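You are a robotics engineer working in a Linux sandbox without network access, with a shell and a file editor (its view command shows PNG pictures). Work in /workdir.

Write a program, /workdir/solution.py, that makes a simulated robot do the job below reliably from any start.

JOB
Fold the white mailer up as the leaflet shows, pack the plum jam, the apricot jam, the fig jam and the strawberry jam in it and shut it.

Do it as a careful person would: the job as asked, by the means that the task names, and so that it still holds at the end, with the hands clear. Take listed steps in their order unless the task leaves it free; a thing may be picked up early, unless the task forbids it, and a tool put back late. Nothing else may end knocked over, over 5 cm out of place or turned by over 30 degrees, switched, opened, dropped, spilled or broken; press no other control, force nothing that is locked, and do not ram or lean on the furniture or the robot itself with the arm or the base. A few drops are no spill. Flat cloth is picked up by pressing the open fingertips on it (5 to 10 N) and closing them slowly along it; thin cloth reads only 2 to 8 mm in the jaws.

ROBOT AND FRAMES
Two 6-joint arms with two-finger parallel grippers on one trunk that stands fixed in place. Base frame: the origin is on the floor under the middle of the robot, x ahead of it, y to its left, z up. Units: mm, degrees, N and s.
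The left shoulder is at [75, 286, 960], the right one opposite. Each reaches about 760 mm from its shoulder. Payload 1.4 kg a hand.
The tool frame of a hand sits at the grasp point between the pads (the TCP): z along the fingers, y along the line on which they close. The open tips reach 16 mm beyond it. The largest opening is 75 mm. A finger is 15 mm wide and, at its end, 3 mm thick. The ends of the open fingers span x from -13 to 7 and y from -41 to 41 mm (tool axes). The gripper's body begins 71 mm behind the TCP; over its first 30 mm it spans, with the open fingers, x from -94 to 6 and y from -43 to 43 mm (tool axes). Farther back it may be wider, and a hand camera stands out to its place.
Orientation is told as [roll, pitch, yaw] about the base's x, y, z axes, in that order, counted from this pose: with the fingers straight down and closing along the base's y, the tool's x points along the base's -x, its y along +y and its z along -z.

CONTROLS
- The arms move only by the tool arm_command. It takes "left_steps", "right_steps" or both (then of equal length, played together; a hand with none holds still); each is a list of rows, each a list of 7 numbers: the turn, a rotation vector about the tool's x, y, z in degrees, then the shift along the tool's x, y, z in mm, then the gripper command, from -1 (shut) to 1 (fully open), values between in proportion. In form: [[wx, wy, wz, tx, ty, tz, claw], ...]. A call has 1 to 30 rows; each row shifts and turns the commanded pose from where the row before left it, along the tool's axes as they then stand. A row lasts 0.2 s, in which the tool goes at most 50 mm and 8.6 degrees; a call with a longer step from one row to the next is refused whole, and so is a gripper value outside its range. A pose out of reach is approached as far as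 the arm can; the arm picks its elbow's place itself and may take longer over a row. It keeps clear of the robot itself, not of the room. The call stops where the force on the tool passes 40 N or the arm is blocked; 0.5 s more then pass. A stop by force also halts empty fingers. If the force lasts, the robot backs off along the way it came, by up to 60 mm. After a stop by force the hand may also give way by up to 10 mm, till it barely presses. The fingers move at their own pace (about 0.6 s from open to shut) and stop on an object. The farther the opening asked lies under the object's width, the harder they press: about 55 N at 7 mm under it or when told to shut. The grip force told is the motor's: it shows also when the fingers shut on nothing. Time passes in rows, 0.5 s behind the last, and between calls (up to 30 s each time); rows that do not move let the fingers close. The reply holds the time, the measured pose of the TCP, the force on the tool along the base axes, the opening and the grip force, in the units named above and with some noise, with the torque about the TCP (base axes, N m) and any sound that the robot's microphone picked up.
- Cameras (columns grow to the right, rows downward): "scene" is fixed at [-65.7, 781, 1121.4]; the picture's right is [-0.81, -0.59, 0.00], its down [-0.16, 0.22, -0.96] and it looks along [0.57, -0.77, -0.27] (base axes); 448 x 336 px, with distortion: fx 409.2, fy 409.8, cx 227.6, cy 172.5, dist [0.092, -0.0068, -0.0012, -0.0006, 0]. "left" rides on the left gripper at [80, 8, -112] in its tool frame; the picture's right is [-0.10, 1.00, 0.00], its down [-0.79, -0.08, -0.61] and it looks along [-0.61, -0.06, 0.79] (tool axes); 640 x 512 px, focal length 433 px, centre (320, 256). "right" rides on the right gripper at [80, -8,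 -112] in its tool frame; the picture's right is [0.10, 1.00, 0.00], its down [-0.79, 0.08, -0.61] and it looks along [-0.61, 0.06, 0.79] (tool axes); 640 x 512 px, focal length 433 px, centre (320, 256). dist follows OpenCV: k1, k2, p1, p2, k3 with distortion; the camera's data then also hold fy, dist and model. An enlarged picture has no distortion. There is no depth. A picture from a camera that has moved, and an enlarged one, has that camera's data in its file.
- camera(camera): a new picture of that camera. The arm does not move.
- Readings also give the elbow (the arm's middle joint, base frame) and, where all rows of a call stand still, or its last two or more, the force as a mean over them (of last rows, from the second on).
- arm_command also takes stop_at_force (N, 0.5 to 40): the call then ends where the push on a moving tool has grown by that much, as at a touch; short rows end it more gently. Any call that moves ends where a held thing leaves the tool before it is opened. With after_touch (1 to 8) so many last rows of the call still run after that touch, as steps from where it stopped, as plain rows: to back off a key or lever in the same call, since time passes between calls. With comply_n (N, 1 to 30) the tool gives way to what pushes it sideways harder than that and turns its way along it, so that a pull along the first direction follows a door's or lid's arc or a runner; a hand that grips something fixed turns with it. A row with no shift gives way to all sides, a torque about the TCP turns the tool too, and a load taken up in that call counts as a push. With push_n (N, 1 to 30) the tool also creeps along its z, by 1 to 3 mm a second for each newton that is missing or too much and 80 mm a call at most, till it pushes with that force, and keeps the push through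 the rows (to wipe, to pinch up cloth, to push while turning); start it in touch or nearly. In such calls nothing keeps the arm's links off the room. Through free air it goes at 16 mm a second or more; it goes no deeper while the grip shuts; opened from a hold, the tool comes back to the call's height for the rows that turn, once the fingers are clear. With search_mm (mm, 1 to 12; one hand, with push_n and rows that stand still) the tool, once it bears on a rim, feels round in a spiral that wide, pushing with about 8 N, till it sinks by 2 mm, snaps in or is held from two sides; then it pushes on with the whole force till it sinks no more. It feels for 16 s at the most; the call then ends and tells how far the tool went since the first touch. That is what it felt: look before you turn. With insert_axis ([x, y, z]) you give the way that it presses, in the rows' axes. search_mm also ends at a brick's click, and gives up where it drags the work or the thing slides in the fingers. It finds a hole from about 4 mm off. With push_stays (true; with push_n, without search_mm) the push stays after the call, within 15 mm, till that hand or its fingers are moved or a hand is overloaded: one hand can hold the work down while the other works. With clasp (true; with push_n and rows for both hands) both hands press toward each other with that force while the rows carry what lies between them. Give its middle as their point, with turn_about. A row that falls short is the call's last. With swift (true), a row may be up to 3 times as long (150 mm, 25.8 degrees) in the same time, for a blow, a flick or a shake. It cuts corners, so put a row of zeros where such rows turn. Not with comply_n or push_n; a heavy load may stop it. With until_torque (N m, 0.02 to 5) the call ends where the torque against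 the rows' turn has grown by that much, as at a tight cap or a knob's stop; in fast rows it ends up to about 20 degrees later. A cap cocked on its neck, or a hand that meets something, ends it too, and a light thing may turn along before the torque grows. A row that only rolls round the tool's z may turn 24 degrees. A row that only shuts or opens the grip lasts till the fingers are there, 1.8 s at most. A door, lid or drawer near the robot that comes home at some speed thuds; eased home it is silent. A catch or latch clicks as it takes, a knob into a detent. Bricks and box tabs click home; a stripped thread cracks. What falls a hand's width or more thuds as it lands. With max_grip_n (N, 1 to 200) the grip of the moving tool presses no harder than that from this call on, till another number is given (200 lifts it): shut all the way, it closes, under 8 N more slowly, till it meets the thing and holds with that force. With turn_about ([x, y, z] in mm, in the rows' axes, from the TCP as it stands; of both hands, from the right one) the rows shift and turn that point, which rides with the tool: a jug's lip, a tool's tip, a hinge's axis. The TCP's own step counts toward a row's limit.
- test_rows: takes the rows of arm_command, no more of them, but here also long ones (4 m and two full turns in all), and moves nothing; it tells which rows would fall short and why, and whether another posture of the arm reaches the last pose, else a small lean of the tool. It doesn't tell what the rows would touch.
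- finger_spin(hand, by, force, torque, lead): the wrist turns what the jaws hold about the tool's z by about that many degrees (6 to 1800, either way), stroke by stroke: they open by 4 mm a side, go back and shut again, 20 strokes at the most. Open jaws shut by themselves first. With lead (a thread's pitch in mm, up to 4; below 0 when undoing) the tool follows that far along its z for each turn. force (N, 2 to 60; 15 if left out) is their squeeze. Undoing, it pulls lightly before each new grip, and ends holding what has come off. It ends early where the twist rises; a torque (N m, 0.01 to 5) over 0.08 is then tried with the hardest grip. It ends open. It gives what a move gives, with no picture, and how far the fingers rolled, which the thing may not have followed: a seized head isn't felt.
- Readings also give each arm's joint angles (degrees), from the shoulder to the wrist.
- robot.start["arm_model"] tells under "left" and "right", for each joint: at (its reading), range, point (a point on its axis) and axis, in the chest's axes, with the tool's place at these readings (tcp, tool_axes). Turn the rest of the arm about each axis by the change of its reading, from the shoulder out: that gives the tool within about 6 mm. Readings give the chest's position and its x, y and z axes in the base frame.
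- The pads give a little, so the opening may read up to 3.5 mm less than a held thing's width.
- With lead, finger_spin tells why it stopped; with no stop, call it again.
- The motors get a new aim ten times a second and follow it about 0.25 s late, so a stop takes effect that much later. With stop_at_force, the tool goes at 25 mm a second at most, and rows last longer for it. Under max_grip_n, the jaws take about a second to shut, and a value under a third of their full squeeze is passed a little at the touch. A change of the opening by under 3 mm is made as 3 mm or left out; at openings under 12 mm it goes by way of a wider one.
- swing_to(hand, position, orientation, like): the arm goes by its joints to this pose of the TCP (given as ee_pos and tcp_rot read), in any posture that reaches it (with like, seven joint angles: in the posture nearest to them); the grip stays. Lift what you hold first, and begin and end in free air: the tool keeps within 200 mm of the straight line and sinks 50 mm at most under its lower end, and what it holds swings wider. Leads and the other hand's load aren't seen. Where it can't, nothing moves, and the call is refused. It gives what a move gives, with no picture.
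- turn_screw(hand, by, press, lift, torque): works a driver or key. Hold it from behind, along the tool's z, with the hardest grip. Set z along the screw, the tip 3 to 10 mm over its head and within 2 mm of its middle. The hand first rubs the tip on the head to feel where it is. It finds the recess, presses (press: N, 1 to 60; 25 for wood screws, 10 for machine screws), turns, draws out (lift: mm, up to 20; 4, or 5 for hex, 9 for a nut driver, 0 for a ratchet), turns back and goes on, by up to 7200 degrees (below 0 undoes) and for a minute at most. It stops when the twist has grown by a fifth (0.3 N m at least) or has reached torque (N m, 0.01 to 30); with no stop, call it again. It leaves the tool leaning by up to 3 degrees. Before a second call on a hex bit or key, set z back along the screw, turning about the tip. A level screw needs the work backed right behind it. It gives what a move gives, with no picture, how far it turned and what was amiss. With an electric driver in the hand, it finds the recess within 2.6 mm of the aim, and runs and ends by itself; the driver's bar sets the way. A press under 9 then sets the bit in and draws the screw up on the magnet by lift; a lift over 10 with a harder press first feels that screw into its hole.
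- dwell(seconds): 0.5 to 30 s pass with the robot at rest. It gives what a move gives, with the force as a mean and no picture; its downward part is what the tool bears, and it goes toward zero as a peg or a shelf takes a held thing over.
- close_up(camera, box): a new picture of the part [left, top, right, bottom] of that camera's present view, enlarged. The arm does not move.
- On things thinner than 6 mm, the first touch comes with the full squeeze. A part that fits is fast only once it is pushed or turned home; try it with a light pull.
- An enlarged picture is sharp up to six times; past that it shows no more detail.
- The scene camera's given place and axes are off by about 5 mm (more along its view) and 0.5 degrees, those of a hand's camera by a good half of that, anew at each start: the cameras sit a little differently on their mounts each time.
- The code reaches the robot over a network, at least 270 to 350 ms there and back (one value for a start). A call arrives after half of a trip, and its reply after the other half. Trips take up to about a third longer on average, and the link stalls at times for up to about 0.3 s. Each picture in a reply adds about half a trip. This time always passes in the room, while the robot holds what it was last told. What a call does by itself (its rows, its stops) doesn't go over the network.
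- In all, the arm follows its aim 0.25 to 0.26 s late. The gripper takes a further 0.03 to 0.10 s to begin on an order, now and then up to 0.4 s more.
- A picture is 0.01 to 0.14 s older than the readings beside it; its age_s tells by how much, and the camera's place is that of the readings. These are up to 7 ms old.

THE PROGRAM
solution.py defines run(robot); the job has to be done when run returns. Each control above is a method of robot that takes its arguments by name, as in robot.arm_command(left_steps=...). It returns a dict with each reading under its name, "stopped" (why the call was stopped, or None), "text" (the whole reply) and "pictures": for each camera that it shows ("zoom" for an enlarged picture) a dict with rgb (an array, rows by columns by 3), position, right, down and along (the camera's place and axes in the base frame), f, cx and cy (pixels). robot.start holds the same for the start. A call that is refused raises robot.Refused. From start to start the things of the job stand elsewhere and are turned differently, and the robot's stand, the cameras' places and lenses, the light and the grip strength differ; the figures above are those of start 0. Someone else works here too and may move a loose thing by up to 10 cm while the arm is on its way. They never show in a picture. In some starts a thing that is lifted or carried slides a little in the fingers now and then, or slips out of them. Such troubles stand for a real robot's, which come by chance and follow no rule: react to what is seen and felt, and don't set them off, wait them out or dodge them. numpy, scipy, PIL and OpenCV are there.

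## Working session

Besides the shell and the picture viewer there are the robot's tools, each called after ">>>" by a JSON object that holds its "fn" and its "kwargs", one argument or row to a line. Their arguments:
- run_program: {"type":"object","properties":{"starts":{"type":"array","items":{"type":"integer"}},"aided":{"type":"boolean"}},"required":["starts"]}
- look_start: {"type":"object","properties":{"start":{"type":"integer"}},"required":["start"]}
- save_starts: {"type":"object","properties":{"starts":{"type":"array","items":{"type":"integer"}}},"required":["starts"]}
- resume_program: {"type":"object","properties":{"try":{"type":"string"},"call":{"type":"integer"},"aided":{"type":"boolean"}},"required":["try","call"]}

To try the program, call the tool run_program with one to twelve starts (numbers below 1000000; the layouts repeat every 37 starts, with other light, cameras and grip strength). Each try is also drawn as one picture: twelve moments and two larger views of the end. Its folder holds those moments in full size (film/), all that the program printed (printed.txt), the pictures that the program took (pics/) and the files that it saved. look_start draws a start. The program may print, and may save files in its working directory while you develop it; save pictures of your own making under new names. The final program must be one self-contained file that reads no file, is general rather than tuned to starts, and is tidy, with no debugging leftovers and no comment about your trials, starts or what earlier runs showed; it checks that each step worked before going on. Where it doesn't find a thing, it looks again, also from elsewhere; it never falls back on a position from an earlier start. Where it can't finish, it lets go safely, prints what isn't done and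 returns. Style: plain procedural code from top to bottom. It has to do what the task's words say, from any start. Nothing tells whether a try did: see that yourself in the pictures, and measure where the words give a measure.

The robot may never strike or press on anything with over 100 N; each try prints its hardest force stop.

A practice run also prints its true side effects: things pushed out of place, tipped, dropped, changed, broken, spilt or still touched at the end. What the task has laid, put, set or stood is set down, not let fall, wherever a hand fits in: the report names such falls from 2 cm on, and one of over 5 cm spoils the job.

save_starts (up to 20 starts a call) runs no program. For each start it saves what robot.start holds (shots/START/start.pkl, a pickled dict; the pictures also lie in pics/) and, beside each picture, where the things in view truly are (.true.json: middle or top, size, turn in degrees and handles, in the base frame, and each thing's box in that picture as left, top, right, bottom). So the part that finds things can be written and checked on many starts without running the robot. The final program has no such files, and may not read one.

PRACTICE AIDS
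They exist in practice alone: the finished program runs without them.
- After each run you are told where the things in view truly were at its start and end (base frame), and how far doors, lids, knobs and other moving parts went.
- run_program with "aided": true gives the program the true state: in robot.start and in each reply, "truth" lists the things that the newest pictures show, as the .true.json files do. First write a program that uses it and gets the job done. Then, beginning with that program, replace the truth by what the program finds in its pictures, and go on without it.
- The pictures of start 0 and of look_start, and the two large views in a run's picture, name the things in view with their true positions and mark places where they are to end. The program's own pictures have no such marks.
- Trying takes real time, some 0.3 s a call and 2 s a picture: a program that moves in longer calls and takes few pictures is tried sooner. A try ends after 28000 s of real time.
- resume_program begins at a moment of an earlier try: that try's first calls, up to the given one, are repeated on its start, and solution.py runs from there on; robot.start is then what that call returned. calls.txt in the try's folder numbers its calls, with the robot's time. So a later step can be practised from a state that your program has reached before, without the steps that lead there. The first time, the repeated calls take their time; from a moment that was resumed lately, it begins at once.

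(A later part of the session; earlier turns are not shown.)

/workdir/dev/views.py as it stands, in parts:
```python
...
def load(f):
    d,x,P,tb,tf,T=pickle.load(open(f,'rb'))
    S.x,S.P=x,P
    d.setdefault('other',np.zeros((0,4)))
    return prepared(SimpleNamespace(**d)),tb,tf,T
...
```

```bash
cd /workdir; cat > /tmp/tr.py <<'E'
import pickle,glob,sys,os,re
for run in sys.argv[1:]:
    out=[];last=None
    steps=[(int(m[1]),m[2]) for m in re.finditer(r'== (\d+) t\d+ (\w+ ?\w*)',open(run+'/log.txt').read())]
    fs=glob.glob(run+'/v*.pkl')+glob.glob(run+'/cp_*.pkl')
    for f in sorted(fs,key=lambda f:int(re.findall(r'\d+',f)[-1])):
        n=int(re.findall(r'\d+',f)[-1]); d=pickle.load(open(f,'rb')); T=d[5] if '/v' in f else d[1]['T']
        t=[T.get('white mailer '+k+' wall top',{}).get('now') for k in('right','left')]
        if t[0] and t[0]>60 and (last is None or abs(t[0]-last)>0.7):
            out.append(f"{n}:{[s for k,s in steps if k<n][-1]}={t[0]}"); last=t[0]
    print(run[5:],' | '.join(out))
E
python3 /tmp/tr.py runs/108_start23[4-9] runs/108_start24[03]; awk '/close_side left/{f=1} /square_wing/{f=0} f' runs/108_start240/log.txt | cut -c1-150 | awk '/latch left/{g=1} g' | head -70
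```

```text
108_start234 295:latch right=88.2 | 323:fold_ear l=87.5 | 356:latch left=84.7
108_start235 300:latch right=89.1 | 355:latch left=86.0
108_start236 321:latch right=87.9 | 348:fold_ear l=87.2 | 383:latch left=84.5
108_start237 313:latch right=88.4 | 341:fold_ear l=87.7 | 371:latch left=85.1
108_start238 325:latch right=89.1 | 378:latch left=86.6
108_start239 310:latch right=89.2 | 336:fold_ear l=88.4 | 373:latch left=85.7
108_start240 292:latch right=88.4 | 304:fold_ear l=87.4 | 360:latch left=84.0 | 423:latch left=79.6 | 452:latch left=78.1 | 562:shut_lid 0=77.3
108_start243 331:latch right=88.1 | 350:fold_ear l=87.3 | 361:recover =86.1 | 376:fold_ear l=85.1 | 403:latch left=82.7
== 328 t943 latch left [394. 190.   4.]
  . 329  l [25. 83. 26.] F [-0.  2.  1.] g 14.3 2 oL=90 feL=90 beL=90 tL=48 iL=124 B[398. 182.   3.]
  . 330 jaws l [25. 85. 26.] F [ 0. -1. -1.] g 8.1 50 oL=90 feL=90 beL=90 tL=56 iL=123 B[398. 182.   3.]
  . 331 jaws l [25. 84. 26.] F [-0.  0.  0.] g 14.5 1 oL=90 feL=90 beL=90 tL=50 iL=123 B[398. 183.   3.]
  . 333  l [25. 84. 28.] F [ 2. -1. -2.] g 14.5 1 oL=90 feL=90 beL=90 tL=48 iL=124 B[398. 182.   3.]
  . 334 jaws l [24. 86. 28.] F [ 1.  0. -2.] g 8.3 44 oL=90 feL=90 beL=90 tL=56 iL=123 B[397. 183.   3.]
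  . 335 jaws l [24. 85. 28.] F [0. 0. 1.] g 14.5 2 oL=90 feL=90 beL=90 tL=50 iL=122 B[397. 183.   3.]
  . 337  l [33. 83. 29.] F [-2. -1.  1.] g 14.5 1 oL=90 feL=90 beL=90 tL=49 iL=123 B[403. 181.   1.]
  . 338 jaws l [34. 84. 29.] F [ 0. -1. -1.] g 8.3 40 oL=90 feL=90 beL=90 tL=55 iL=124 B[403. 180.   1.]
  . 339 jaws l [34. 83. 29.] F [-1. -0.  0.] g 14.5 2 oL=90 feL=90 beL=90 tL=50 iL=122 B[403. 181.   1.]
  . 341  l [28. 82. 29.] F [ 2. -0. -1.] g 14.5 1 oL=90 feL=90 beL=90 tL=50 iL=122 B[399. 181.   2.]
  . 342 jaws l [28. 82. 29.] F [-0.  1. -2.] g 10.6 13 oL=90 feL=90 beL=90 tL=52 iL=124 B[399. 181.   2.]
  . 343 jaws l [28. 82. 29.] F [ 1.  0. -0.] g 14.3 1 oL=90 feL=90 beL=90 tL=50 iL=122 B[399. 181.   2.]
  . 345  l [22. 82. 29.] F [ 2. -2. -0.] g 14.3 1 oL=90 feL=90 beL=90 tL=48 iL=124 B[397. 180.   2.]
  . 346 jaws l [21. 84. 28.] F [ 2. -1.  0.] g 10.6 5 oL=90 feL=90 beL=90 tL=54 iL=123 B[397. 180.   2.]
  . 347 jaws l [22. 83. 29.] F [-0. -0.  1.] g 13.8 0 oL=90 feL=90 beL=90 tL=51 iL=122 B[397. 180.   2.]
  . 349  l [39. 82. 34.] F [-3.  0.  1.] g 13.8 2 oL=90 feL=90 beL=90 tL=50 iL=123 B[411. 181.   0.] tilt1 z776.0
  . 350 jaws l [39. 82. 33.] F [-1.  1. -0.] g 8.3 46 oL=90 feL=90 beL=90 tL=56 iL=124 B[411. 181.   0.] tilt1 z776.0
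  . 351 jaws l [38. 81. 33.] F [-1.  1.  0.] g 14.5 1 oL=90 feL=90 beL=90 tL=51 iL=121 B[411. 181.   0.] tilt1 z776.0
  . 353  l [27. 82. 28.] F [ 1. -2.  0.] g 13.8 1 oL=90 feL=90 beL=90 tL=51 iL=123 B[402. 179.   1.] tilt1 z772.0
  . 354 jaws l [26. 82. 28.] F [ 1. -0.  0.] g 10.6 6 oL=90 feL=90 beL=90 tL=54 iL=122 B[402. 179.   2.]
  . 355 jaws l [26. 83. 28.] F [ 1. -2. -0.] g 14.5 0 oL=90 feL=90 beL=90 tL=53 iL=122 B[402. 179.   2.]
  . 356  l [-3. 71. 89.] F [ 1.  0. -2.] g 37.3 0 oL=52 feL=89 beL=89 tL=30 iL=73 B[401. 178.   2.]
  . 359  r [-38. -87.  89.] F [ 2.  2. -1.] g 35.6 0 feL=89 lid=-76 wR=93 B[401. 178.   2.]
  fit 360 r [0.81]  moved [ 2.  3. -1.] off [-10.   8.   2.] oL=51~9/52? tL=34~14/30? iL=71~13/73?
  fit 363 r [0.85]  moved [-2. -2. -1.] off [-7. 10.  1.] oL=52~2/52? tL=49~10/30? iL=56~10/73
== 363 t1017 close_side left 1 [394. 188.   3.]
== 363 t1017 grip_wall r 13 46 [394. 188.   3.]
  . 364  r [-41. -85.  86.] F [ 1.  2. -1.] g 35.6 0 feL=89 lid=-76 wR=93 B[401. 178.   2.]
  fit 365 r [0.76]  moved [2. 1. 0.] off [-11.   9.   2.] tL=47~9/30? iL=57~9/73?
  . 366  r [ 27. -86.  29.] F [-1. -2.  1.] g 35.6 0 beL=89 lid=-76 wR=93 B[401. 178.   2.]
  . 367  r [ 22. -85.  22.] F [-0. -1.  2.] g 9.0 32 beL=89 lid=-76 wR=93 B[401. 177.   2.]
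== 367 t1029 roll_over l 14 25 [390. 187.   4.]
  . 368  l [ 37. 198.  93.] F [0. 0. 0.] g 60.0 0 tL=30 iL=73 wR=93 B[401. 177.   2.]
  fit 369 l [0.55, 0.56, 0.56]  moved [-2. -2.  1.] off [-9. 12.  2.] tL=49~9/30 iL=55~9/73
  . 370  l [ 36. 137.  57.] F [-1.  0.  0.] g 75.0 0 oL=51 beL=89 tL=30 iL=73 B[401. 177.   2.]
  . 371  l [35. 68. 69.] F [ 0.  2. -0.] g 75.0 0 oL=79 feL=89 beL=89 tL=30 iL=73 B[401. 177.   3.]
  . 372  l [33. 74. 22.] F [1. 0. 0.] g 28.8 1 oL=89 feL=90 beL=90 tL=43 iL=117 B[402. 176.   3.]
  . 373  l [36. 85. 34.] F [ 1.  1. -6.] g 11.3 7 oL=90 feL=90 beL=90 tL=51 iL=124 B[404. 184.   3.] tilt3 z778.0
== 373 t1048 latch left [392. 189.   4.]
  . 376  l [22. 85. 26.] F [-0. -0.  2.] g 14.5 0 oL=90 feL=90 beL=90 tL=50 iL=123 B[397. 182.   4.]
  . 377 jaws l [24. 87. 27.] F [ 0. -0.  1.] g 10.6 7 oL=90 feL=90 beL=90 tL=54 iL=123 B[397. 181.   3.]
  . 378 jaws l [24. 85. 27.] F [ 0. -1.  1.] g 13.8 0 oL=90 feL=90 beL=90 tL=53 iL=121 B[397. 181.   3.]
  . 380  l [24. 83. 29.] F [ 3.  0. -2.] g 14.0 2 oL=90 feL=90 beL=90 tL=51 iL=122 B[397. 180.   3.]
  . 381 jaws l [24. 84. 29.] F [2. 1. 0.] g 8.5 23 oL=90 feL=90 beL=90 tL=58 iL=122 B[397. 179.   3.]
  . 382 jaws l [24. 82. 29.] F [ 1. -0. -3.] g 13.8 2 oL=90 feL=90 beL=90 tL=52 iL=121 B[397. 178.   3.]
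  . 383  l [34. 80. 31.] F [-3. -1.  1.] g 13.8 1 oL=90 feL=90 beL=90 tL=50 iL=123 B[402. 175.   2.]
  . 384 jaws l [34. 80. 31.] F [-1. -0.  0.] g 9.4 10 oL=90 feL=90 beL=90 tL=56 iL=122 B[402. 175.   2.]
  . 386  l [40. 81. 25.] F [-5. -2. 11.] g 9.2 8 oL=90 feL=90 beL=90 tL=60 iL=120 B[405. 176.   1.]
  . 389  l [40. 81. 24.] F [-6. -2. 17.] g 8.3 49 oL=90 feL=90 beL=90 tL=61 iL=119 B[405. 176.   1.]
  . 390  l [40. 82. 22.] F [-10.  -2.  18.] g 8.3 50 oL=90 feL=90 beL=90 tL=61 iL=118 B[407. 177.   0.] tilt1 z773.0
  . 391  l [34. 84. 21.] F [ 4. -3.  8.] g 8.3 50 oL=90 feL=90 beL=90 tL=61 iL=118 B[404. 179.   1.] tilt1 z772.0
  . 392  l [37. 84. 18.] F [-12.  -1.  23.] g 8.3 50 oL=90 feL=90 beL=90 tL=61 iL=118 B[406. 178.   1.] tilt1 z773.0
  . 393  l [32. 85. 19.] F [ 6. -3. 15.] g 8.3 50 oL=90 feL=90 beL=90 tL=61 iL=118 B[404. 180.   1.] tilt1 z772.0
  . 394  l [33. 86. 17.] F [-12.  -1.  25.] g 8.3 50 oL=90 feL=90 beL=90 tL=61 iL=118 B[404. 180.   1.] tilt1 z773.0
  . 395  l [31. 86. 19.] F [ 8. -4. 18.] g 8.3 50 oL=90 feL=90 beL=90 tL=61 iL=118 B[404. 180.   1.] tilt1 z772.0
  . 396  l [33. 86. 17.] F [-12.  -0.  28.] g 8.3 50 oL=90 feL=90 beL=90 tL=61 iL=118 B[405. 180.   1.] tilt1 z773.0
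  . 397 jaws l [29. 85. 12.] F [-1. -3. 26.] g 15.0 8 oL=90 feL=90 beL=90 tL=73 iL=100 B[405. 181.   1.] tilt1 z772.0
  . 400  l [22. 82. 25.] F [ 2. -1. -2.] g 14.0 1 oL=90 feL=90 beL=90 tL=62 iL=112 B[398. 179.   3.]
  . 401 jaws l [23. 83. 26.] F [ 0. -0. -1.] g 9.0 6 oL=90 feL=90 beL=90 tL=62 iL=118 B[399. 177.   3.]
  . 402 jaws l [24. 82. 27.] F [ 2. -2. -0.] g 14.0 1 oL=90 feL=90 beL=90 tL=60 iL=114 B[399. 178.   3.]
  . 403  l [20. 80. 28.] F [ 3.  1. -1.] g 14.0 0 oL=90 feL=90 beL=90 tL=59 iL=114 B[398. 177.   3.]
  . 404 jaws l [20. 82. 29.] F [ 1. -0. -4.] g 8.5 25 oL=90 feL=90 beL=90 tL=61 iL=119 B[397. 177.   3.]
  . 405 jaws l [19. 81. 29.] F [ 1. -0.  0.] g 13.8 0 oL=90 feL=90 beL=90 tL=59 iL=114 B[397. 177.   3.]
  . 406  l [34. 80. 29.] F [-2. -2.  1.] g 13.8 1 oL=90 feL=90 beL=90 tL=58 iL=116 B[402. 175.   2.]
  . 407 jaws l [34. 80. 28.] F [ 0. -2.  0.] g 8.5 40 oL=90 feL=90 beL=90 tL=60 iL=119 B[402. 175.   2.]
  . 408 jaws l [34. 79. 28.] F [-2.  0.  1.] g 14.5 0 oL=90 feL=90 beL=90 tL=59 iL=114 B[402. 175.   2.]
  . 409  l [27. 79. 29.] F [ 1. -1.  1.] g 14.7 0 oL=90 feL=90 beL=90 tL=58 iL=114 B[399. 176.   2.]
  . 410 jaws l [27. 80. 29.] F [1. 1. 0.] g 11.0 1 oL=90 feL=90 beL=90 tL=59 iL=118 B[399. 176.   3.]
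  . 411  l [26. 83. 35.] F [ 1. -0. -3.] g 9.2 6 oL=90 feL=90 beL=90 tL=59 iL=120 B[398. 177.   3.]
```

```bash
cd /workdir; cat > dev/latch.py <<'E'
import re,sys
for run in sys.argv[1:]:
    t=open(run+'/log.txt').read()
    for m in re.finditer(r'== \d+ t\d+ latch (\w)\w+ [^\n]*\n(.*?)(?=  fit|==)',t,re.S):
        o=[]
        for l in m[2].split('\n'):
            if 'click' in l: o.append('CLICK')
            a=re.search(r'(jaws )?\w \[([^\]]*)\] F \[([^\]]*)\] g (\S+) (\d+).* t[LR]=(\d+)',l)
            if not a or a[0].split('[')[0].split()[-1]!=m[1]: continue
            i=re.search(r' i'+m[1].upper()+r'=(\d+)',l); tt=re.search(r' t'+m[1].upper()+r'=(\d+)',l)
            if not tt or not i: continue
            g=float(a[4]); fz=float(a[3].split()[2])
            if g>12.5 and fz<8: continue
            o.append((f'j{g}/{a[5]}' if a[1] else f'p{fz:.0f}g{g}')+f':{tt[1]},{int(i[1])+int(tt[1])}')
        print(run[9:],m[1],' '.join(o))
E
python3 dev/latch.py runs/108_start* | cut -c1-620
```

```text
start234 r j9.4/6:58,179 p10g9.4:60,179 p9g9.3:61,180 p15g9.3:61,179 p14g9.2:62,180 p24g9.4:66,180 p21g9.3:67,180 p25g9.4:70,180 p22g9.4:72,180 p24g9.4:80,181 CLICK j13.9/0:89,181 p13g14.1:89,179 p25g14.2:90,180 p19g13.9:90,180
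start234 l p1g12.4:50,174 j8.1/57:56,179 j8.1/51:56,179 j9.2/16:55,178 p8g9.4:58,179 p9g9.3:60,179 p18g9.3:71,180 p10g9.3:73,180 CLICK p24g9.4:84,180 j14.2/0:88,180 p10g14.2:90,181 p31g14.4:91,181
start235 r j8.4/55:58,179 j12.5/1:54,175 p-1g12.5:54,174 j9.7/4:58,178 p9g9.5:60,179 p10g9.2:61,180 p18g9.2:65,179 p20g9.2:68,180 p26g9.5:75,180 CLICK p23g9.5:80,180 j14.1/0:82,179 p14g14.5:84,180 p19g14.3:86,180 p26g14.3:90,180 p23g14.3:90,179
start235 l j8.6/55:74,180 j9.5/2:75,180 CLICK p4g9.5:81,181 p11g14.5:80,179 p10g14.5:80,179 p24g14.5:90,181 p13g14.3:90,181
start236 r j9.5/7:57,178 p8g9.2:59,179 p6g9.2:60,179 p14g9.2:61,180 p16g8.4:60,179 p23g8.4:61,180 p21g8.4:61,180 p26g8.4:62,180 p23g8.4:62,180 p25g8.4:62,180 j14.0/0:70,177 j8.9/12:61,180 j8.4/45:60,179 j9.7/2:60,179 p3g9.5:60,179 p8g9.5:66,180 p13g9.5:69,180 p15g9.7:71,180 p20g9.5:79,180 CLICK p20g9.7:82,181 j13.2/0:82,179 p11g13.8:82,179 p15g13.5:82,179 p23g13.5:90,180 p20g13.5:90,180
start236 l j8.9/22:70,180 j11.3/9:69,177 p-5g10.3:69,178 j9.2/24:69,179 p16g8.9:70,180 p17g8.9:71,180 p21g8.9:74,180 p10g8.9:74,180 CLICK p26g8.9:80,180 j14.0/1:90,180 p9g14.0:90,180 p27g14.3:90,180 p14g14.0:90,180
start237 r j10.4/5:57,178 j8.4/27:58,179 j8.7/16:59,180 j8.7/17:58,180 j9.4/6:57,178 p9g9.2:60,179 p8g9.2:61,180 p15g9.2:63,180 p14g9.2:63,179 p22g9.2:68,180 p19g9.4:69,180 p23g9.2:72,180 p20g9.4:75,180 CLICK p25g9.4:80,180 j14.0/0:87,179 p16g14.1:88,180 p25g14.3:90,180 p21g14.1:90,180
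start237 l p2g12.5:70,175 j8.8/22:69,180 p-1g9.0:75,180 j9.9/1:74,179 CLICK p10g9.8:81,180 p26g13.6:89,181 p19g13.4:89,180
start238 r j8.8/11:60,180 j9.0/6:59,179 j9.4/5:59,179 p6g9.2:60,179 p14g9.2:61,179 p17g9.2:65,180 p16g9.2:68,180 p24g9.4:72,180 p22g9.4:77,181 CLICK p25g9.4:82,180 j14.1/0:90,180 p9g14.3:90,180 p15g14.3:90,180 p26g14.3:90,180 p22g14.1:90,179
start238 l j8.8/16:70,181 p-6g10.2:69,179 p4g9.5:79,180 p2g9.5:80,181 CLICK p16g9.5:82,180 j14.3/0:83,180 p8g14.5:83,180 p30g14.5:91,181 p13g14.5:91,181
start239 r j9.6/6:57,178 p6g9.3:59,179 p9g9.3:61,179 p16g9.2:67,180 p17g9.3:68,180 p23g9.4:73,181 p24g9.4:76,180 CLICK p26g9.4:83,181 j14.2/0:90,181 p13g14.2:89,180 p18g13.9:89,179 p25g14.2:90,180 p24g14.1:90,180
start239 l j9.0/17:73,180 j8.8/28:74,180 j10.0/1:74,179 p2g10.0:76,179 p7g10.0:80,180 CLICK p22g9.8:89,180 j13.7/0:89,179 p10g13.7:89,179 p9g13.7:89,179 p30g13.7:90,180 p14g13.5:90,179
start240 r j9.4/9:57,178 p9g9.2:60,179 p14g9.0:61,180 p19g9.2:63,179 p20g9.0:65,180 p27g9.2:69,180 p26g9.2:71,180 p26g9.2:77,180 CLICK p27g9.2:81,180 j13.8/0:84,179 p12g14.3:87,180 p19g14.0:89,180 p27g14.3:91,181 p24g14.0:91,180
start240 l j8.1/50:56,179 j8.3/44:56,179 j8.3/40:55,179 j10.6/13:52,176 j10.6/5:54,177 j8.3/46:56,180 j10.6/6:54,176
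start240 l j10.6/7:54,177 j8.5/23:58,180 j9.4/10:56,178 p11g9.2:60,180 p17g8.3:61,180 p18g8.3:61,179 p8g8.3:61,179 p23g8.3:61,179 p15g8.3:61,179 p25g8.3:61,179 p18g8.3:61,179 p28g8.3:61,179 j15.0/8:73,173 j9.0/6:62,180 j8.5/25:61,180 j8.5/40:60,179 j11.0/1:59,177 p-3g9.2:59,179 p21g12.2:69,179 p26g12.0:69,179 p28g11.5:69,179 p14g10.8:69,179 j14.0/0:70,179
start240 l p0g12.4:60,175 j9.0/9:62,180 j8.5/24:61,180 j10.1/1:60,178 p14g9.9:78,179 CLICK p17g9.9:80,179 j13.6/0:80,179 p20g13.8:84,181 p15g13.8:85,180 p34g13.8:90,180
start241 r j9.2/17:54,177 p8g9.2:60,180 p8g9.2:60,179 p12g9.2:62,180 p14g9.2:63,180 p21g9.2:67,180 p19g9.5:68,180 p24g9.2:73,180 p20g9.5:78,181 CLICK p24g9.5:83,180 j13.9/0:89,181 p15g13.9:88,179 p24g14.3:90,181 p19g13.9:90,181
start241 l j9.2/11:69,180 CLICK p6g8.5:81,181 p11g13.6:80,179 p11g13.6:81,180 p27g13.6:90,180 p12g13.6:91,181
start242 r j10.2/7:54,176 p12g9.0:59,179 p12g9.0:61,180 p13g9.0:61,180 p11g9.3:61,180 p21g9.3:64,180 p18g9.3:65,180 p24g9.3:69,180 p22g9.3:70,180 p24g9.3:74,180 CLICK j13.9/0:81,179 p8g13.9:82,179 p12g13.9:82,179 p22g13.9:90,181 p18g13.9:89,180
start242 l j9.0/7:69,180 j9.3/6:69,180 p10g9.3:79,180 p10g9.3:80,181 CLICK p10g9.3:80,180 j14.3/0:83,180 p8g14.3:83,180 p12g14.3:83,180 p28g14.3:91,180 p15g14.3:91,180
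start243 r j12.4/1:54,174 p-3g9.7:56,177 p8g9.4:59,179 p10g9.2:60,179 p18g9.2:62,179 p20g9.2:64,179 p26g9.2:69,180 p25g9.2:71,180 p27g9.4:77,180 CLICK p26g9.4:80,180 j14.2/0:81,179 p10g14.4:84,181 p19g14.2:84,180 p26g14.6:91,181 p22g14.2:91,180
start243 l j9.2/8:70,180 CLICK p10g9.4:80,180 p12g14.4:81,179 p26g14.4:91,181 p12g14.2:91,181
start244 r p1g12.2:52,174 j9.7/7:56,177 p8g9.2:59,179 p8g9.2:60,179 p12g9.2:62,179 p15g9.2:64,180 p20g9.2:73,180 p19g9.4:75,180 CLICK p25g9.4:80,180 j14.0/0:86,181 p8g14.3:87,181 p15g14.3:87,181 p22g14.3:90,181 p19g14.0:90,181
start244 l j9.4/11:56,178 p10g8.5:57,179 p9g9.0:62,180 p20g8.3:62,180 p12g8.3:62,180 p23g8.3:62,180 p17g8.3:62,180 p24g8.3:62,180 p15g8.3:62,180 p34g8.3:62,180 j14.3/0:71,175 j9.0/10:60,180 j9.2/6:58,178 p8g9.2:61,180 p8g9.2:61,179 p15g9.2:67,180 p9g9.2:67,179 CLICK p24g9.2:82,180 j14.0/0:84,180 p9g14.3:87,181 p33g14.3:91,180
start245 r p-2g12.2:53,175 j9.9/6:58,179 p6g9.4:60,180 p12g9.1:61,180 p19g9.4:64,180 p18g9.1:66,180 p25g9.4:71,180 p23g9.4:73,180 CLICK p25g9.6:80,180 j14.0/0:85,180 p10g14.3:90,181 p16g14.0:89,179 p25g14.3:91,180 p22g14.0:91,180
start245 l j9.1/10:69,180 p17g8.6:72,180 p18g8.6:72,180 p22g8.6:72,180 p11g8.6:72,180 p25g8.6:73,181 p10g8.6:72,180 p29g8.6:73,180 CLICK j14.3/0:91,180 p9g14.8:91,180 p11g14.8:91,180 p32g14.8:91,180
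```

```bash
cd /workdir; wc -l src/*.py; cat src/h_pack.py
```

```text
   150 src/a_geo.py
    98 src/b_card.py
   387 src/c_est.py
   285 src/d_move.py
   297 src/e_find.py
   185 src/f_place.py
   520 src/g_fold.py
   306 src/h_pack.py
  2228 total
# ---------------------------------------------------------------- packing

def jar_point(place, R, grip, shut):
    """A way point with the pads round this point of a jar's axis."""
    return aim((place - R @ [-3, 0, 6], R), grip, shut=shut)


def seat_point(slant, seat, z, grip=44, shut=True):
    """The jar over its seat in the mailer; on its way down it keeps off the back wall."""
    u = seat[0] - 12 * (seat[0] > 0 and z > 15)
    return jar_point(world([u, seat[1], CARD + 31 + z]), box_frame(S.x)[1] @ tool_axes(0, 0, slant), grip, shut)


def plan_packing():
    seats = easiest('right', seat_point, [(abs(slant - 22) / 4, slant) for slant in range(14, 35, 4)],
                    lambda P: [P(seat, z) for seat in SEATS for z in (0, 80)])
    return SimpleNamespace(score=min(seats.score, plan_lid().score + 5))


def plan_jar(jar, seat):
    def point(option, z, grip=44, shut=True):
        azimuth = outward('right', jar) + option[1]
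        return jar_point(jar + (z - 15) * UP, tool_axes(azimuth, azimuth, option[0]), grip, shut)

    options = [(abs(slant - 22) / 4 + abs(yaw) / 15, (slant, yaw)) for slant in range(14, 47, 4) for yaw in (0, -20, 20, -40, 40)]
    return easiest('right', point, options, lambda P: [P(0, 62), P(80, 62)],
                   further=lambda P: [seat_point(P.args[0][0], seat, z) for z in (0, 80)])


def holds_jar():
    return 38 < gap('right') < 50


def set_down(point):
    """Lowers the jar by point(height) till something bears it, and opens the jaws."""
    move('right', [point(14)], 12, 2)
    free = S.reading['right_contact_force'][2]
    for z in (10, 7, 4, 1, -1.5, -4, -6.5):
        move('right', [point(z)], 4, 2)
        if S.reading['right_contact_force'][2] > free + 7:
            break
    S.carrying = False
    move('right', [point(z + 1, 54, False)], 15, 2, 200)
    move('right', [point(14, 54, False), point(75, 54, False)], 15, 2)


def carry(source, target, travel):
    """Takes the jar at source(0) and, after travel, sets it down at target(0); if that fails it puts the jar back."""
    move('right', [source(45, 62, False), source(0, 62, False)], 15, 1, 200)
    move('right', [source(0)], 15, 3, 35)
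    if not holds_jar():
        raise Upset('the jaws missed the jar')
    S.carrying = True
    try:
        move('right', [source(80)], 15, 0)
        travel()
        if not holds_jar():
            raise Upset('the jar has slipped out')
        move('right', [target(70), target(16)], 12, 0)
        set_down(target)
    except Upset:
        if S.carrying and holds_jar():
            move('right', [shifted(S.aim['right'], UP * max(source(80).p[2] - S.aim['right'].p[2], 0))], 15)
            go('right', source(80))
            set_down(source)
        raise
    finally:
        S.carrying = False


def free_spot():
    """A bare place on the table that is handy for the right arm."""
    spots = np.array(list(product(np.arange(S.edge + 60, 600, 15), S.tray[0][1] + np.arange(-30, 300, 15), [TABLE])))
    gaps = np.minimum(to_things(spots), cdist(spots, card_points(S.x)).min(axis=1) - 30)
    return spots[np.argmax(np.minimum(gaps, 75) - np.abs(np.linalg.norm(spots[:, :2] - [60, -300], axis=1) - 400) / 5)]


def stand_up(jar):
    """Grips a lying jar aslant from its lid's end and stands it on a free spot.

    Where the hand cannot get at that end, it lays the jar on the spot with the lid turned toward the arm.
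    """
    spot, S.fetching = free_spot(), jar[:2]

    def lying(azimuth):
        return rot(azimuth * UP) @ rot([0, 90, 0])

    def source(option, z, grip=44, shut=True):
        flip, slant, roll, _ = option
        R = lying(jar[3]) @ rot(roll * UP) @ tool_axes(flip, 0, slant)
        return jar_point(jar[:3] + 3 * heading(jar[3]) + (z + 2) * UP, R, grip, shut)

    def target(option, z, grip=44, shut=True):
        flip, slant, _, turn = option
        azimuth = outward('right', spot) + turn
        axes, height = (rot(azimuth * UP), 26) if slant < 60 else (lying(azimuth + 180), 24)
        return jar_point(spot + (height + z) * UP, axes @ tool_axes(flip, 0, slant), grip, shut)

    options = [(10 * (slant > 60) + abs(roll) / 15 + abs(turn) / 45, (flip, slant, roll, turn)) for flip in (0, 180)
               for slant in (42, 48, 54, 70, 90, 110, 128) for roll in range(-45, 46, 15) for turn in range(-90, 91, 30)]
    plan = easiest('right', source, options, lambda P: [P(0, 62), P(80, 62), target(P.args[0], 0), target(P.args[0], 80)])
    if plan.score <= -15:
        raise Unfinished('a fallen jar cannot be reached')
    go('right', shifted(plan.point(35, 75, False), -45 * plan.point(0).R[:, 2]), rest=2)
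    score, seen = lying_near(look('right'), jar, 15, 15)
    if score > 0.4:
        jar[:] = seen
    carry(plan.point, partial(target, plan.option), lambda: go('right', target(plan.option, 80)))


def gather_jars():
    """Finds the jars that are not packed yet, and stands up one that has fallen over."""
    check_seats()
    for _ in range(4):
        views = find_jars()
        if len(S.jars) >= len(S.free):
            return
        stand_up(find_fallen_jar(views))
    raise Unfinished('a fallen jar cannot be stood up')


def pack_jar(_):
    """Takes the farthest jar and stands it on the next free seat, the back row first."""
    if len(S.jars) < len(S.free):
        return gather_jars()
    if S.free == SEATS:
        placed_for(PACKING_PLACE, plan_packing, 105)
    S.jars.sort(key=lambda jar: np.linalg.norm(jar - [60, -300]))
    S.fetching = S.jars.pop()
    jar, seat = np.array([*S.fetching, JAR_TOP]), S.free[0]
    plan = plan_jar(jar, seat)
    over_seat = partial(seat_point, plan.option[0], seat)
    park('left')
    go('right', plan.point(60, 75, False), rest=2)
    lid = lid_near(look('right'), jar)
    if lid is None:
        raise Upset('the jar is no longer there')
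    jar[:] = lid
    carry(plan.point, over_seat, lambda: approach('right', lambda: over_seat(80)))
    if not lids_in(look('right'), world([*seat, 0]), 22):
        raise Upset('the jar does not stand on its seat')
    S.free = S.free[1:]
    if not S.free:
        check_seats()


def pack():
    until(lambda: not S.free, pack_jar, 'not all the jars are in the mailer', 16)


# ---------------------------------------------------------------- shutting

# Points of the frame that is printed on the outside of the lid, each with the way across its line.
FRAME = np.array([(220, v, -CARD / 2, 1, 0, 0) for v in range(-55, 56, 3)]
                 + [(u, 66 * s, -CARD / 2, 0, 1, 0) for u in range(170, 211, 4) for s in (1, -1)])

LID_POSTURES = [(abs(slant) / 5 + abs(v) / 20, (flip, slant, v))
                for flip in (1, -1) for slant in range(-40, 41, 8) for v in (-20, 0, 20)]
# How the tuck flap is pinched in and lowered behind the front wall: the lid's angle, where it is touched, and the tuck's crease.
TUCKING = [(120, 72, 70), (121, 70, 90), (123, 68, 110), (126, 66, 125), (130, 66, 133), (140, 66, 133), (150, 66, 132),
           (158, 66, 121)]


def lid_point(option, angle, radius, tilt=0, force=0, out=0, ahead=0, grip=75, tuck=None):
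    """A way point with one fingertip on the lid, which stands at this angle to the level; 180 is shut.

    With tuck, the other fingertip is on the tuck flap and holds its crease at that angle.
    """
    flip, slant, v = option

    def along(direction):
        return np.array([cos(direction), 0, sin(direction)])

    hinge = np.array([57.5, v, 64.5])
    tip = hinge + radius * along(angle) + (1.4 + out) * along(angle - 90) + ahead * along(270 - tilt)
    if tuck is not None:
        span = (hinge + 110.5 * along(angle) + np.interp(tuck, [70, 130], [44, 35]) * along(angle + tuck)
                + 1.4 * along(angle + tuck - 90) - tip)
        tilt, grip = np.degrees(np.arctan2(span[2], -span[0])), min(np.linalg.norm(span), 75)
    return at(tip, rot([0, tilt, 0]) @ rot([slant, 0, 0]) @ tool_axes(90 * flip), grip, -flip, force * along(angle + 90))


def plan_lid():
    start = min(90 + fold('lid'), 50)
    return easiest('left', lid_point, LID_POSTURES,
                   lambda P: [P(start, 122, 40, 0, 9, -60), P(start, 122, 40, 0, 9, 24), P(180, 95, out=115)],
                   further=lambda P: [P(50, 112, 40, ahead=24), P(90, 92, 27), P(120, 74, tuck=52), P(158, 66, tuck=117),
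                                      P(180, 95, -8)])


def frame_support(x, view):
    """How well the frame that is printed on the lid shows where this state has it."""
    steps = np.arange(-4.0, 4.1, 0.5)
    points = (FRAME[:, None, :3] + steps[:, None] * FRAME[:, None, 3:]).reshape(-1, 3)
    pixels = project(view, camera_pose(x, view), on_panels(panel_poses(x), np.full(len(points), family('lid')[0]), points))
    bright = sample(view.tones[..., 0], pixels).reshape(len(FRAME), -1)
    line = np.clip((np.minimum(bright[:, :-8], bright[:, 8:]) - bright[:, 4:-4]) / 0.1, 0, 1) * (1 - 0.25 * np.abs(steps[4:-4]))
    return np.sum((line.max(axis=1) - 0.2) * sample(view.clear, pixels).reshape(len(FRAME), -1).min(axis=1))


def check_lid():
    """Sees how far the lid is shut. That takes several views, as a lid that is shut shows few edges of its own.

    Between the views the lid counts as standing, so that the hand keeps clear of it.
    """
    angles, scores = np.r_[-80.0:70:3, 70:94], []
    expect(FOLD['lid'], 25, 50)
    for view in views_of('left', world([0, 0, 40]), [(*posture[:3], posture[3] + 30) for posture in SURVEY]):
        expect(FOLD['lid'], 88, 40)
        if see(view):
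            states = [np.where(np.arange(len(S.x)) == FOLD['lid'], angle, S.x) for angle in angles]
            scores.append([support(x, view) + 4 * frame_support(x, view) for x in states])
        if len(scores) == 3:
            return expect(FOLD['lid'], angles[np.argmax(np.sum(scores, axis=0))], 2)
        expect(FOLD['lid'], 25, 50)
    raise Upset('the lid cannot be made out')


def reopen_lid():
    """Pushes a half-open lid back by the edge of its tuck flap, which gives both creases their spring again."""
    def point(option, u, z):
        flip, slant, v = option
        return at([u, v, z], rot([0, 30, 0]) @ rot([slant, 0, 0]) @ tool_axes(90 * flip))

    P = easiest('left', point, LID_POSTURES, lambda P: [P(-105, 170), P(-105, 118)],
                further=lambda P: [P(55, 118), P(-40, 175)]).point
    approach('left', lambda: P(-105, 170))
    doubt([FOLD['lid'], FOLD['tuck']], 35)
    move('left', [P(-105, 118), P(55, 118), P(55, 118), P(-60, 118), P(-75, 175)], 12, 2)
    for name, angle in (('lid', 10), ('tuck', 75)):
        expect(FOLD[name], angle, 20)
    survey('left', ['lid'])


def shut_lid(attempt):
    """Hooks the lid, swings it over, guides the tuck flap in behind the front wall and presses the lid home.

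    The tuck flap loses its spring if it is pinched far, so it is pinched harder only after it has missed.
    """
    if 22 < fold('lid') < 70:
        reopen_lid()
    P, start = plan_lid().point, 90 + fold('lid')
    if start < 50:
        approach('left', lambda: P(start, 122, 40, 0, 9, -60))
        move('left', [P(start, 122, 40, 0, 9, 24), P(start, 112, 40, 0, ahead=24)], 15)
        move('left', [P(angle, 112, 40, ahead=24) for angle in np.linspace(start, 50, 5)], 12)
    else:
        approach('left', lambda: P(start, 92, np.interp(start, [60, 90, 125, 160], [38, 27, 27, -8]), 0, 12, -80))
    doubt(FOLD['lid'], 50)
    if start < 160:
        first = np.clip(start + 2, 120, 140)
        swung = [P(angle, 93, tilt) for angle, tilt in ((60, 38), (75, 32), (90, 27), (105, 26), (116, 32)) if angle > start - 15]
        move('left', swung + [P(first, 74, tuck=52)], 11)
        tucking = [P(max(angle, first), radius, tuck=tuck + 5 * attempt * (tuck > 120)) for angle, radius, tuck in TUCKING]
        move('left', tucking[:5], 6, 3)
        move('left', tucking[5:], 6, 2)
        move('left', [P(163, 70, -17, 3, grip=51), P(167, 77, -10, 4, grip=61)], 6, 0)
    move('left', [P(170, 85, -8, 4), P(175, 92, -8, 6)], 8, 2)
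    move('left', [P(181, 95, -8, 12)], 8, 3)
    move('left', [P(180, 95, -8, 0, 10), P(180, 95, -8, 0, 70), P(180, 95, 0, 0, 115)], 12, 2)
    check_lid()


def shut():
    until(lambda: fold('lid') > 88.5, shut_lid, 'the lid does not stay shut')


# ---------------------------------------------------------------- the job

def begin(robot):
    S.robot, S.reading = robot, robot.start
    begin_estimate()
    S.joints, S.way = {hand: read_joints(hand) for hand in SIDE}, {hand: np.zeros(6) for hand in SIDE}
    S.aim = {hand: aim(true_pose(hand), 75) for hand in SIDE}
    S.command, S.reckoned, S.holding, S.locked, S.pressed = {}, {}, {}, set(), set()
    S.edge, S.far, S.tray, S.jars, S.fetching = 140, 2000, None, [], np.zeros(2)
    S.free, S.carrying, S.clicked, S.pushed = SEATS, False, False, False
    for hand in SIDE:
        forget_aim(hand)


def find_things(_):
    """Finds the blank, the table's edge and the jars, and learns the errors of the arms on the way."""
    locate(LIKELY)
    for hand in SIDE:
        calibrate(hand)
    S.edge = find_table_edge()
    S.far = max(card_points(S.x)[:, 0].max() + 25, S.edge + 445)
    find_tray()


def look_round():
    until(lambda: S.tray is not None, find_things, 'the arms cannot look round', 3)


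def run(robot):
    begin(robot)
    steps = [(look_round, 'finding the things'), (fold_up, 'folding the mailer up'), (pack, 'packing the jars'),
             (shut, 'shutting the lid')]
    try:
        while steps:
            steps[0][0]()
            steps.pop(0)
    except (Upset, Unfinished, robot.Refused) as trouble:
        print(f'Stopped because {trouble}. Not done: ' + ', '.join(what for _, what in steps) + '.')
    clear_hands()
```

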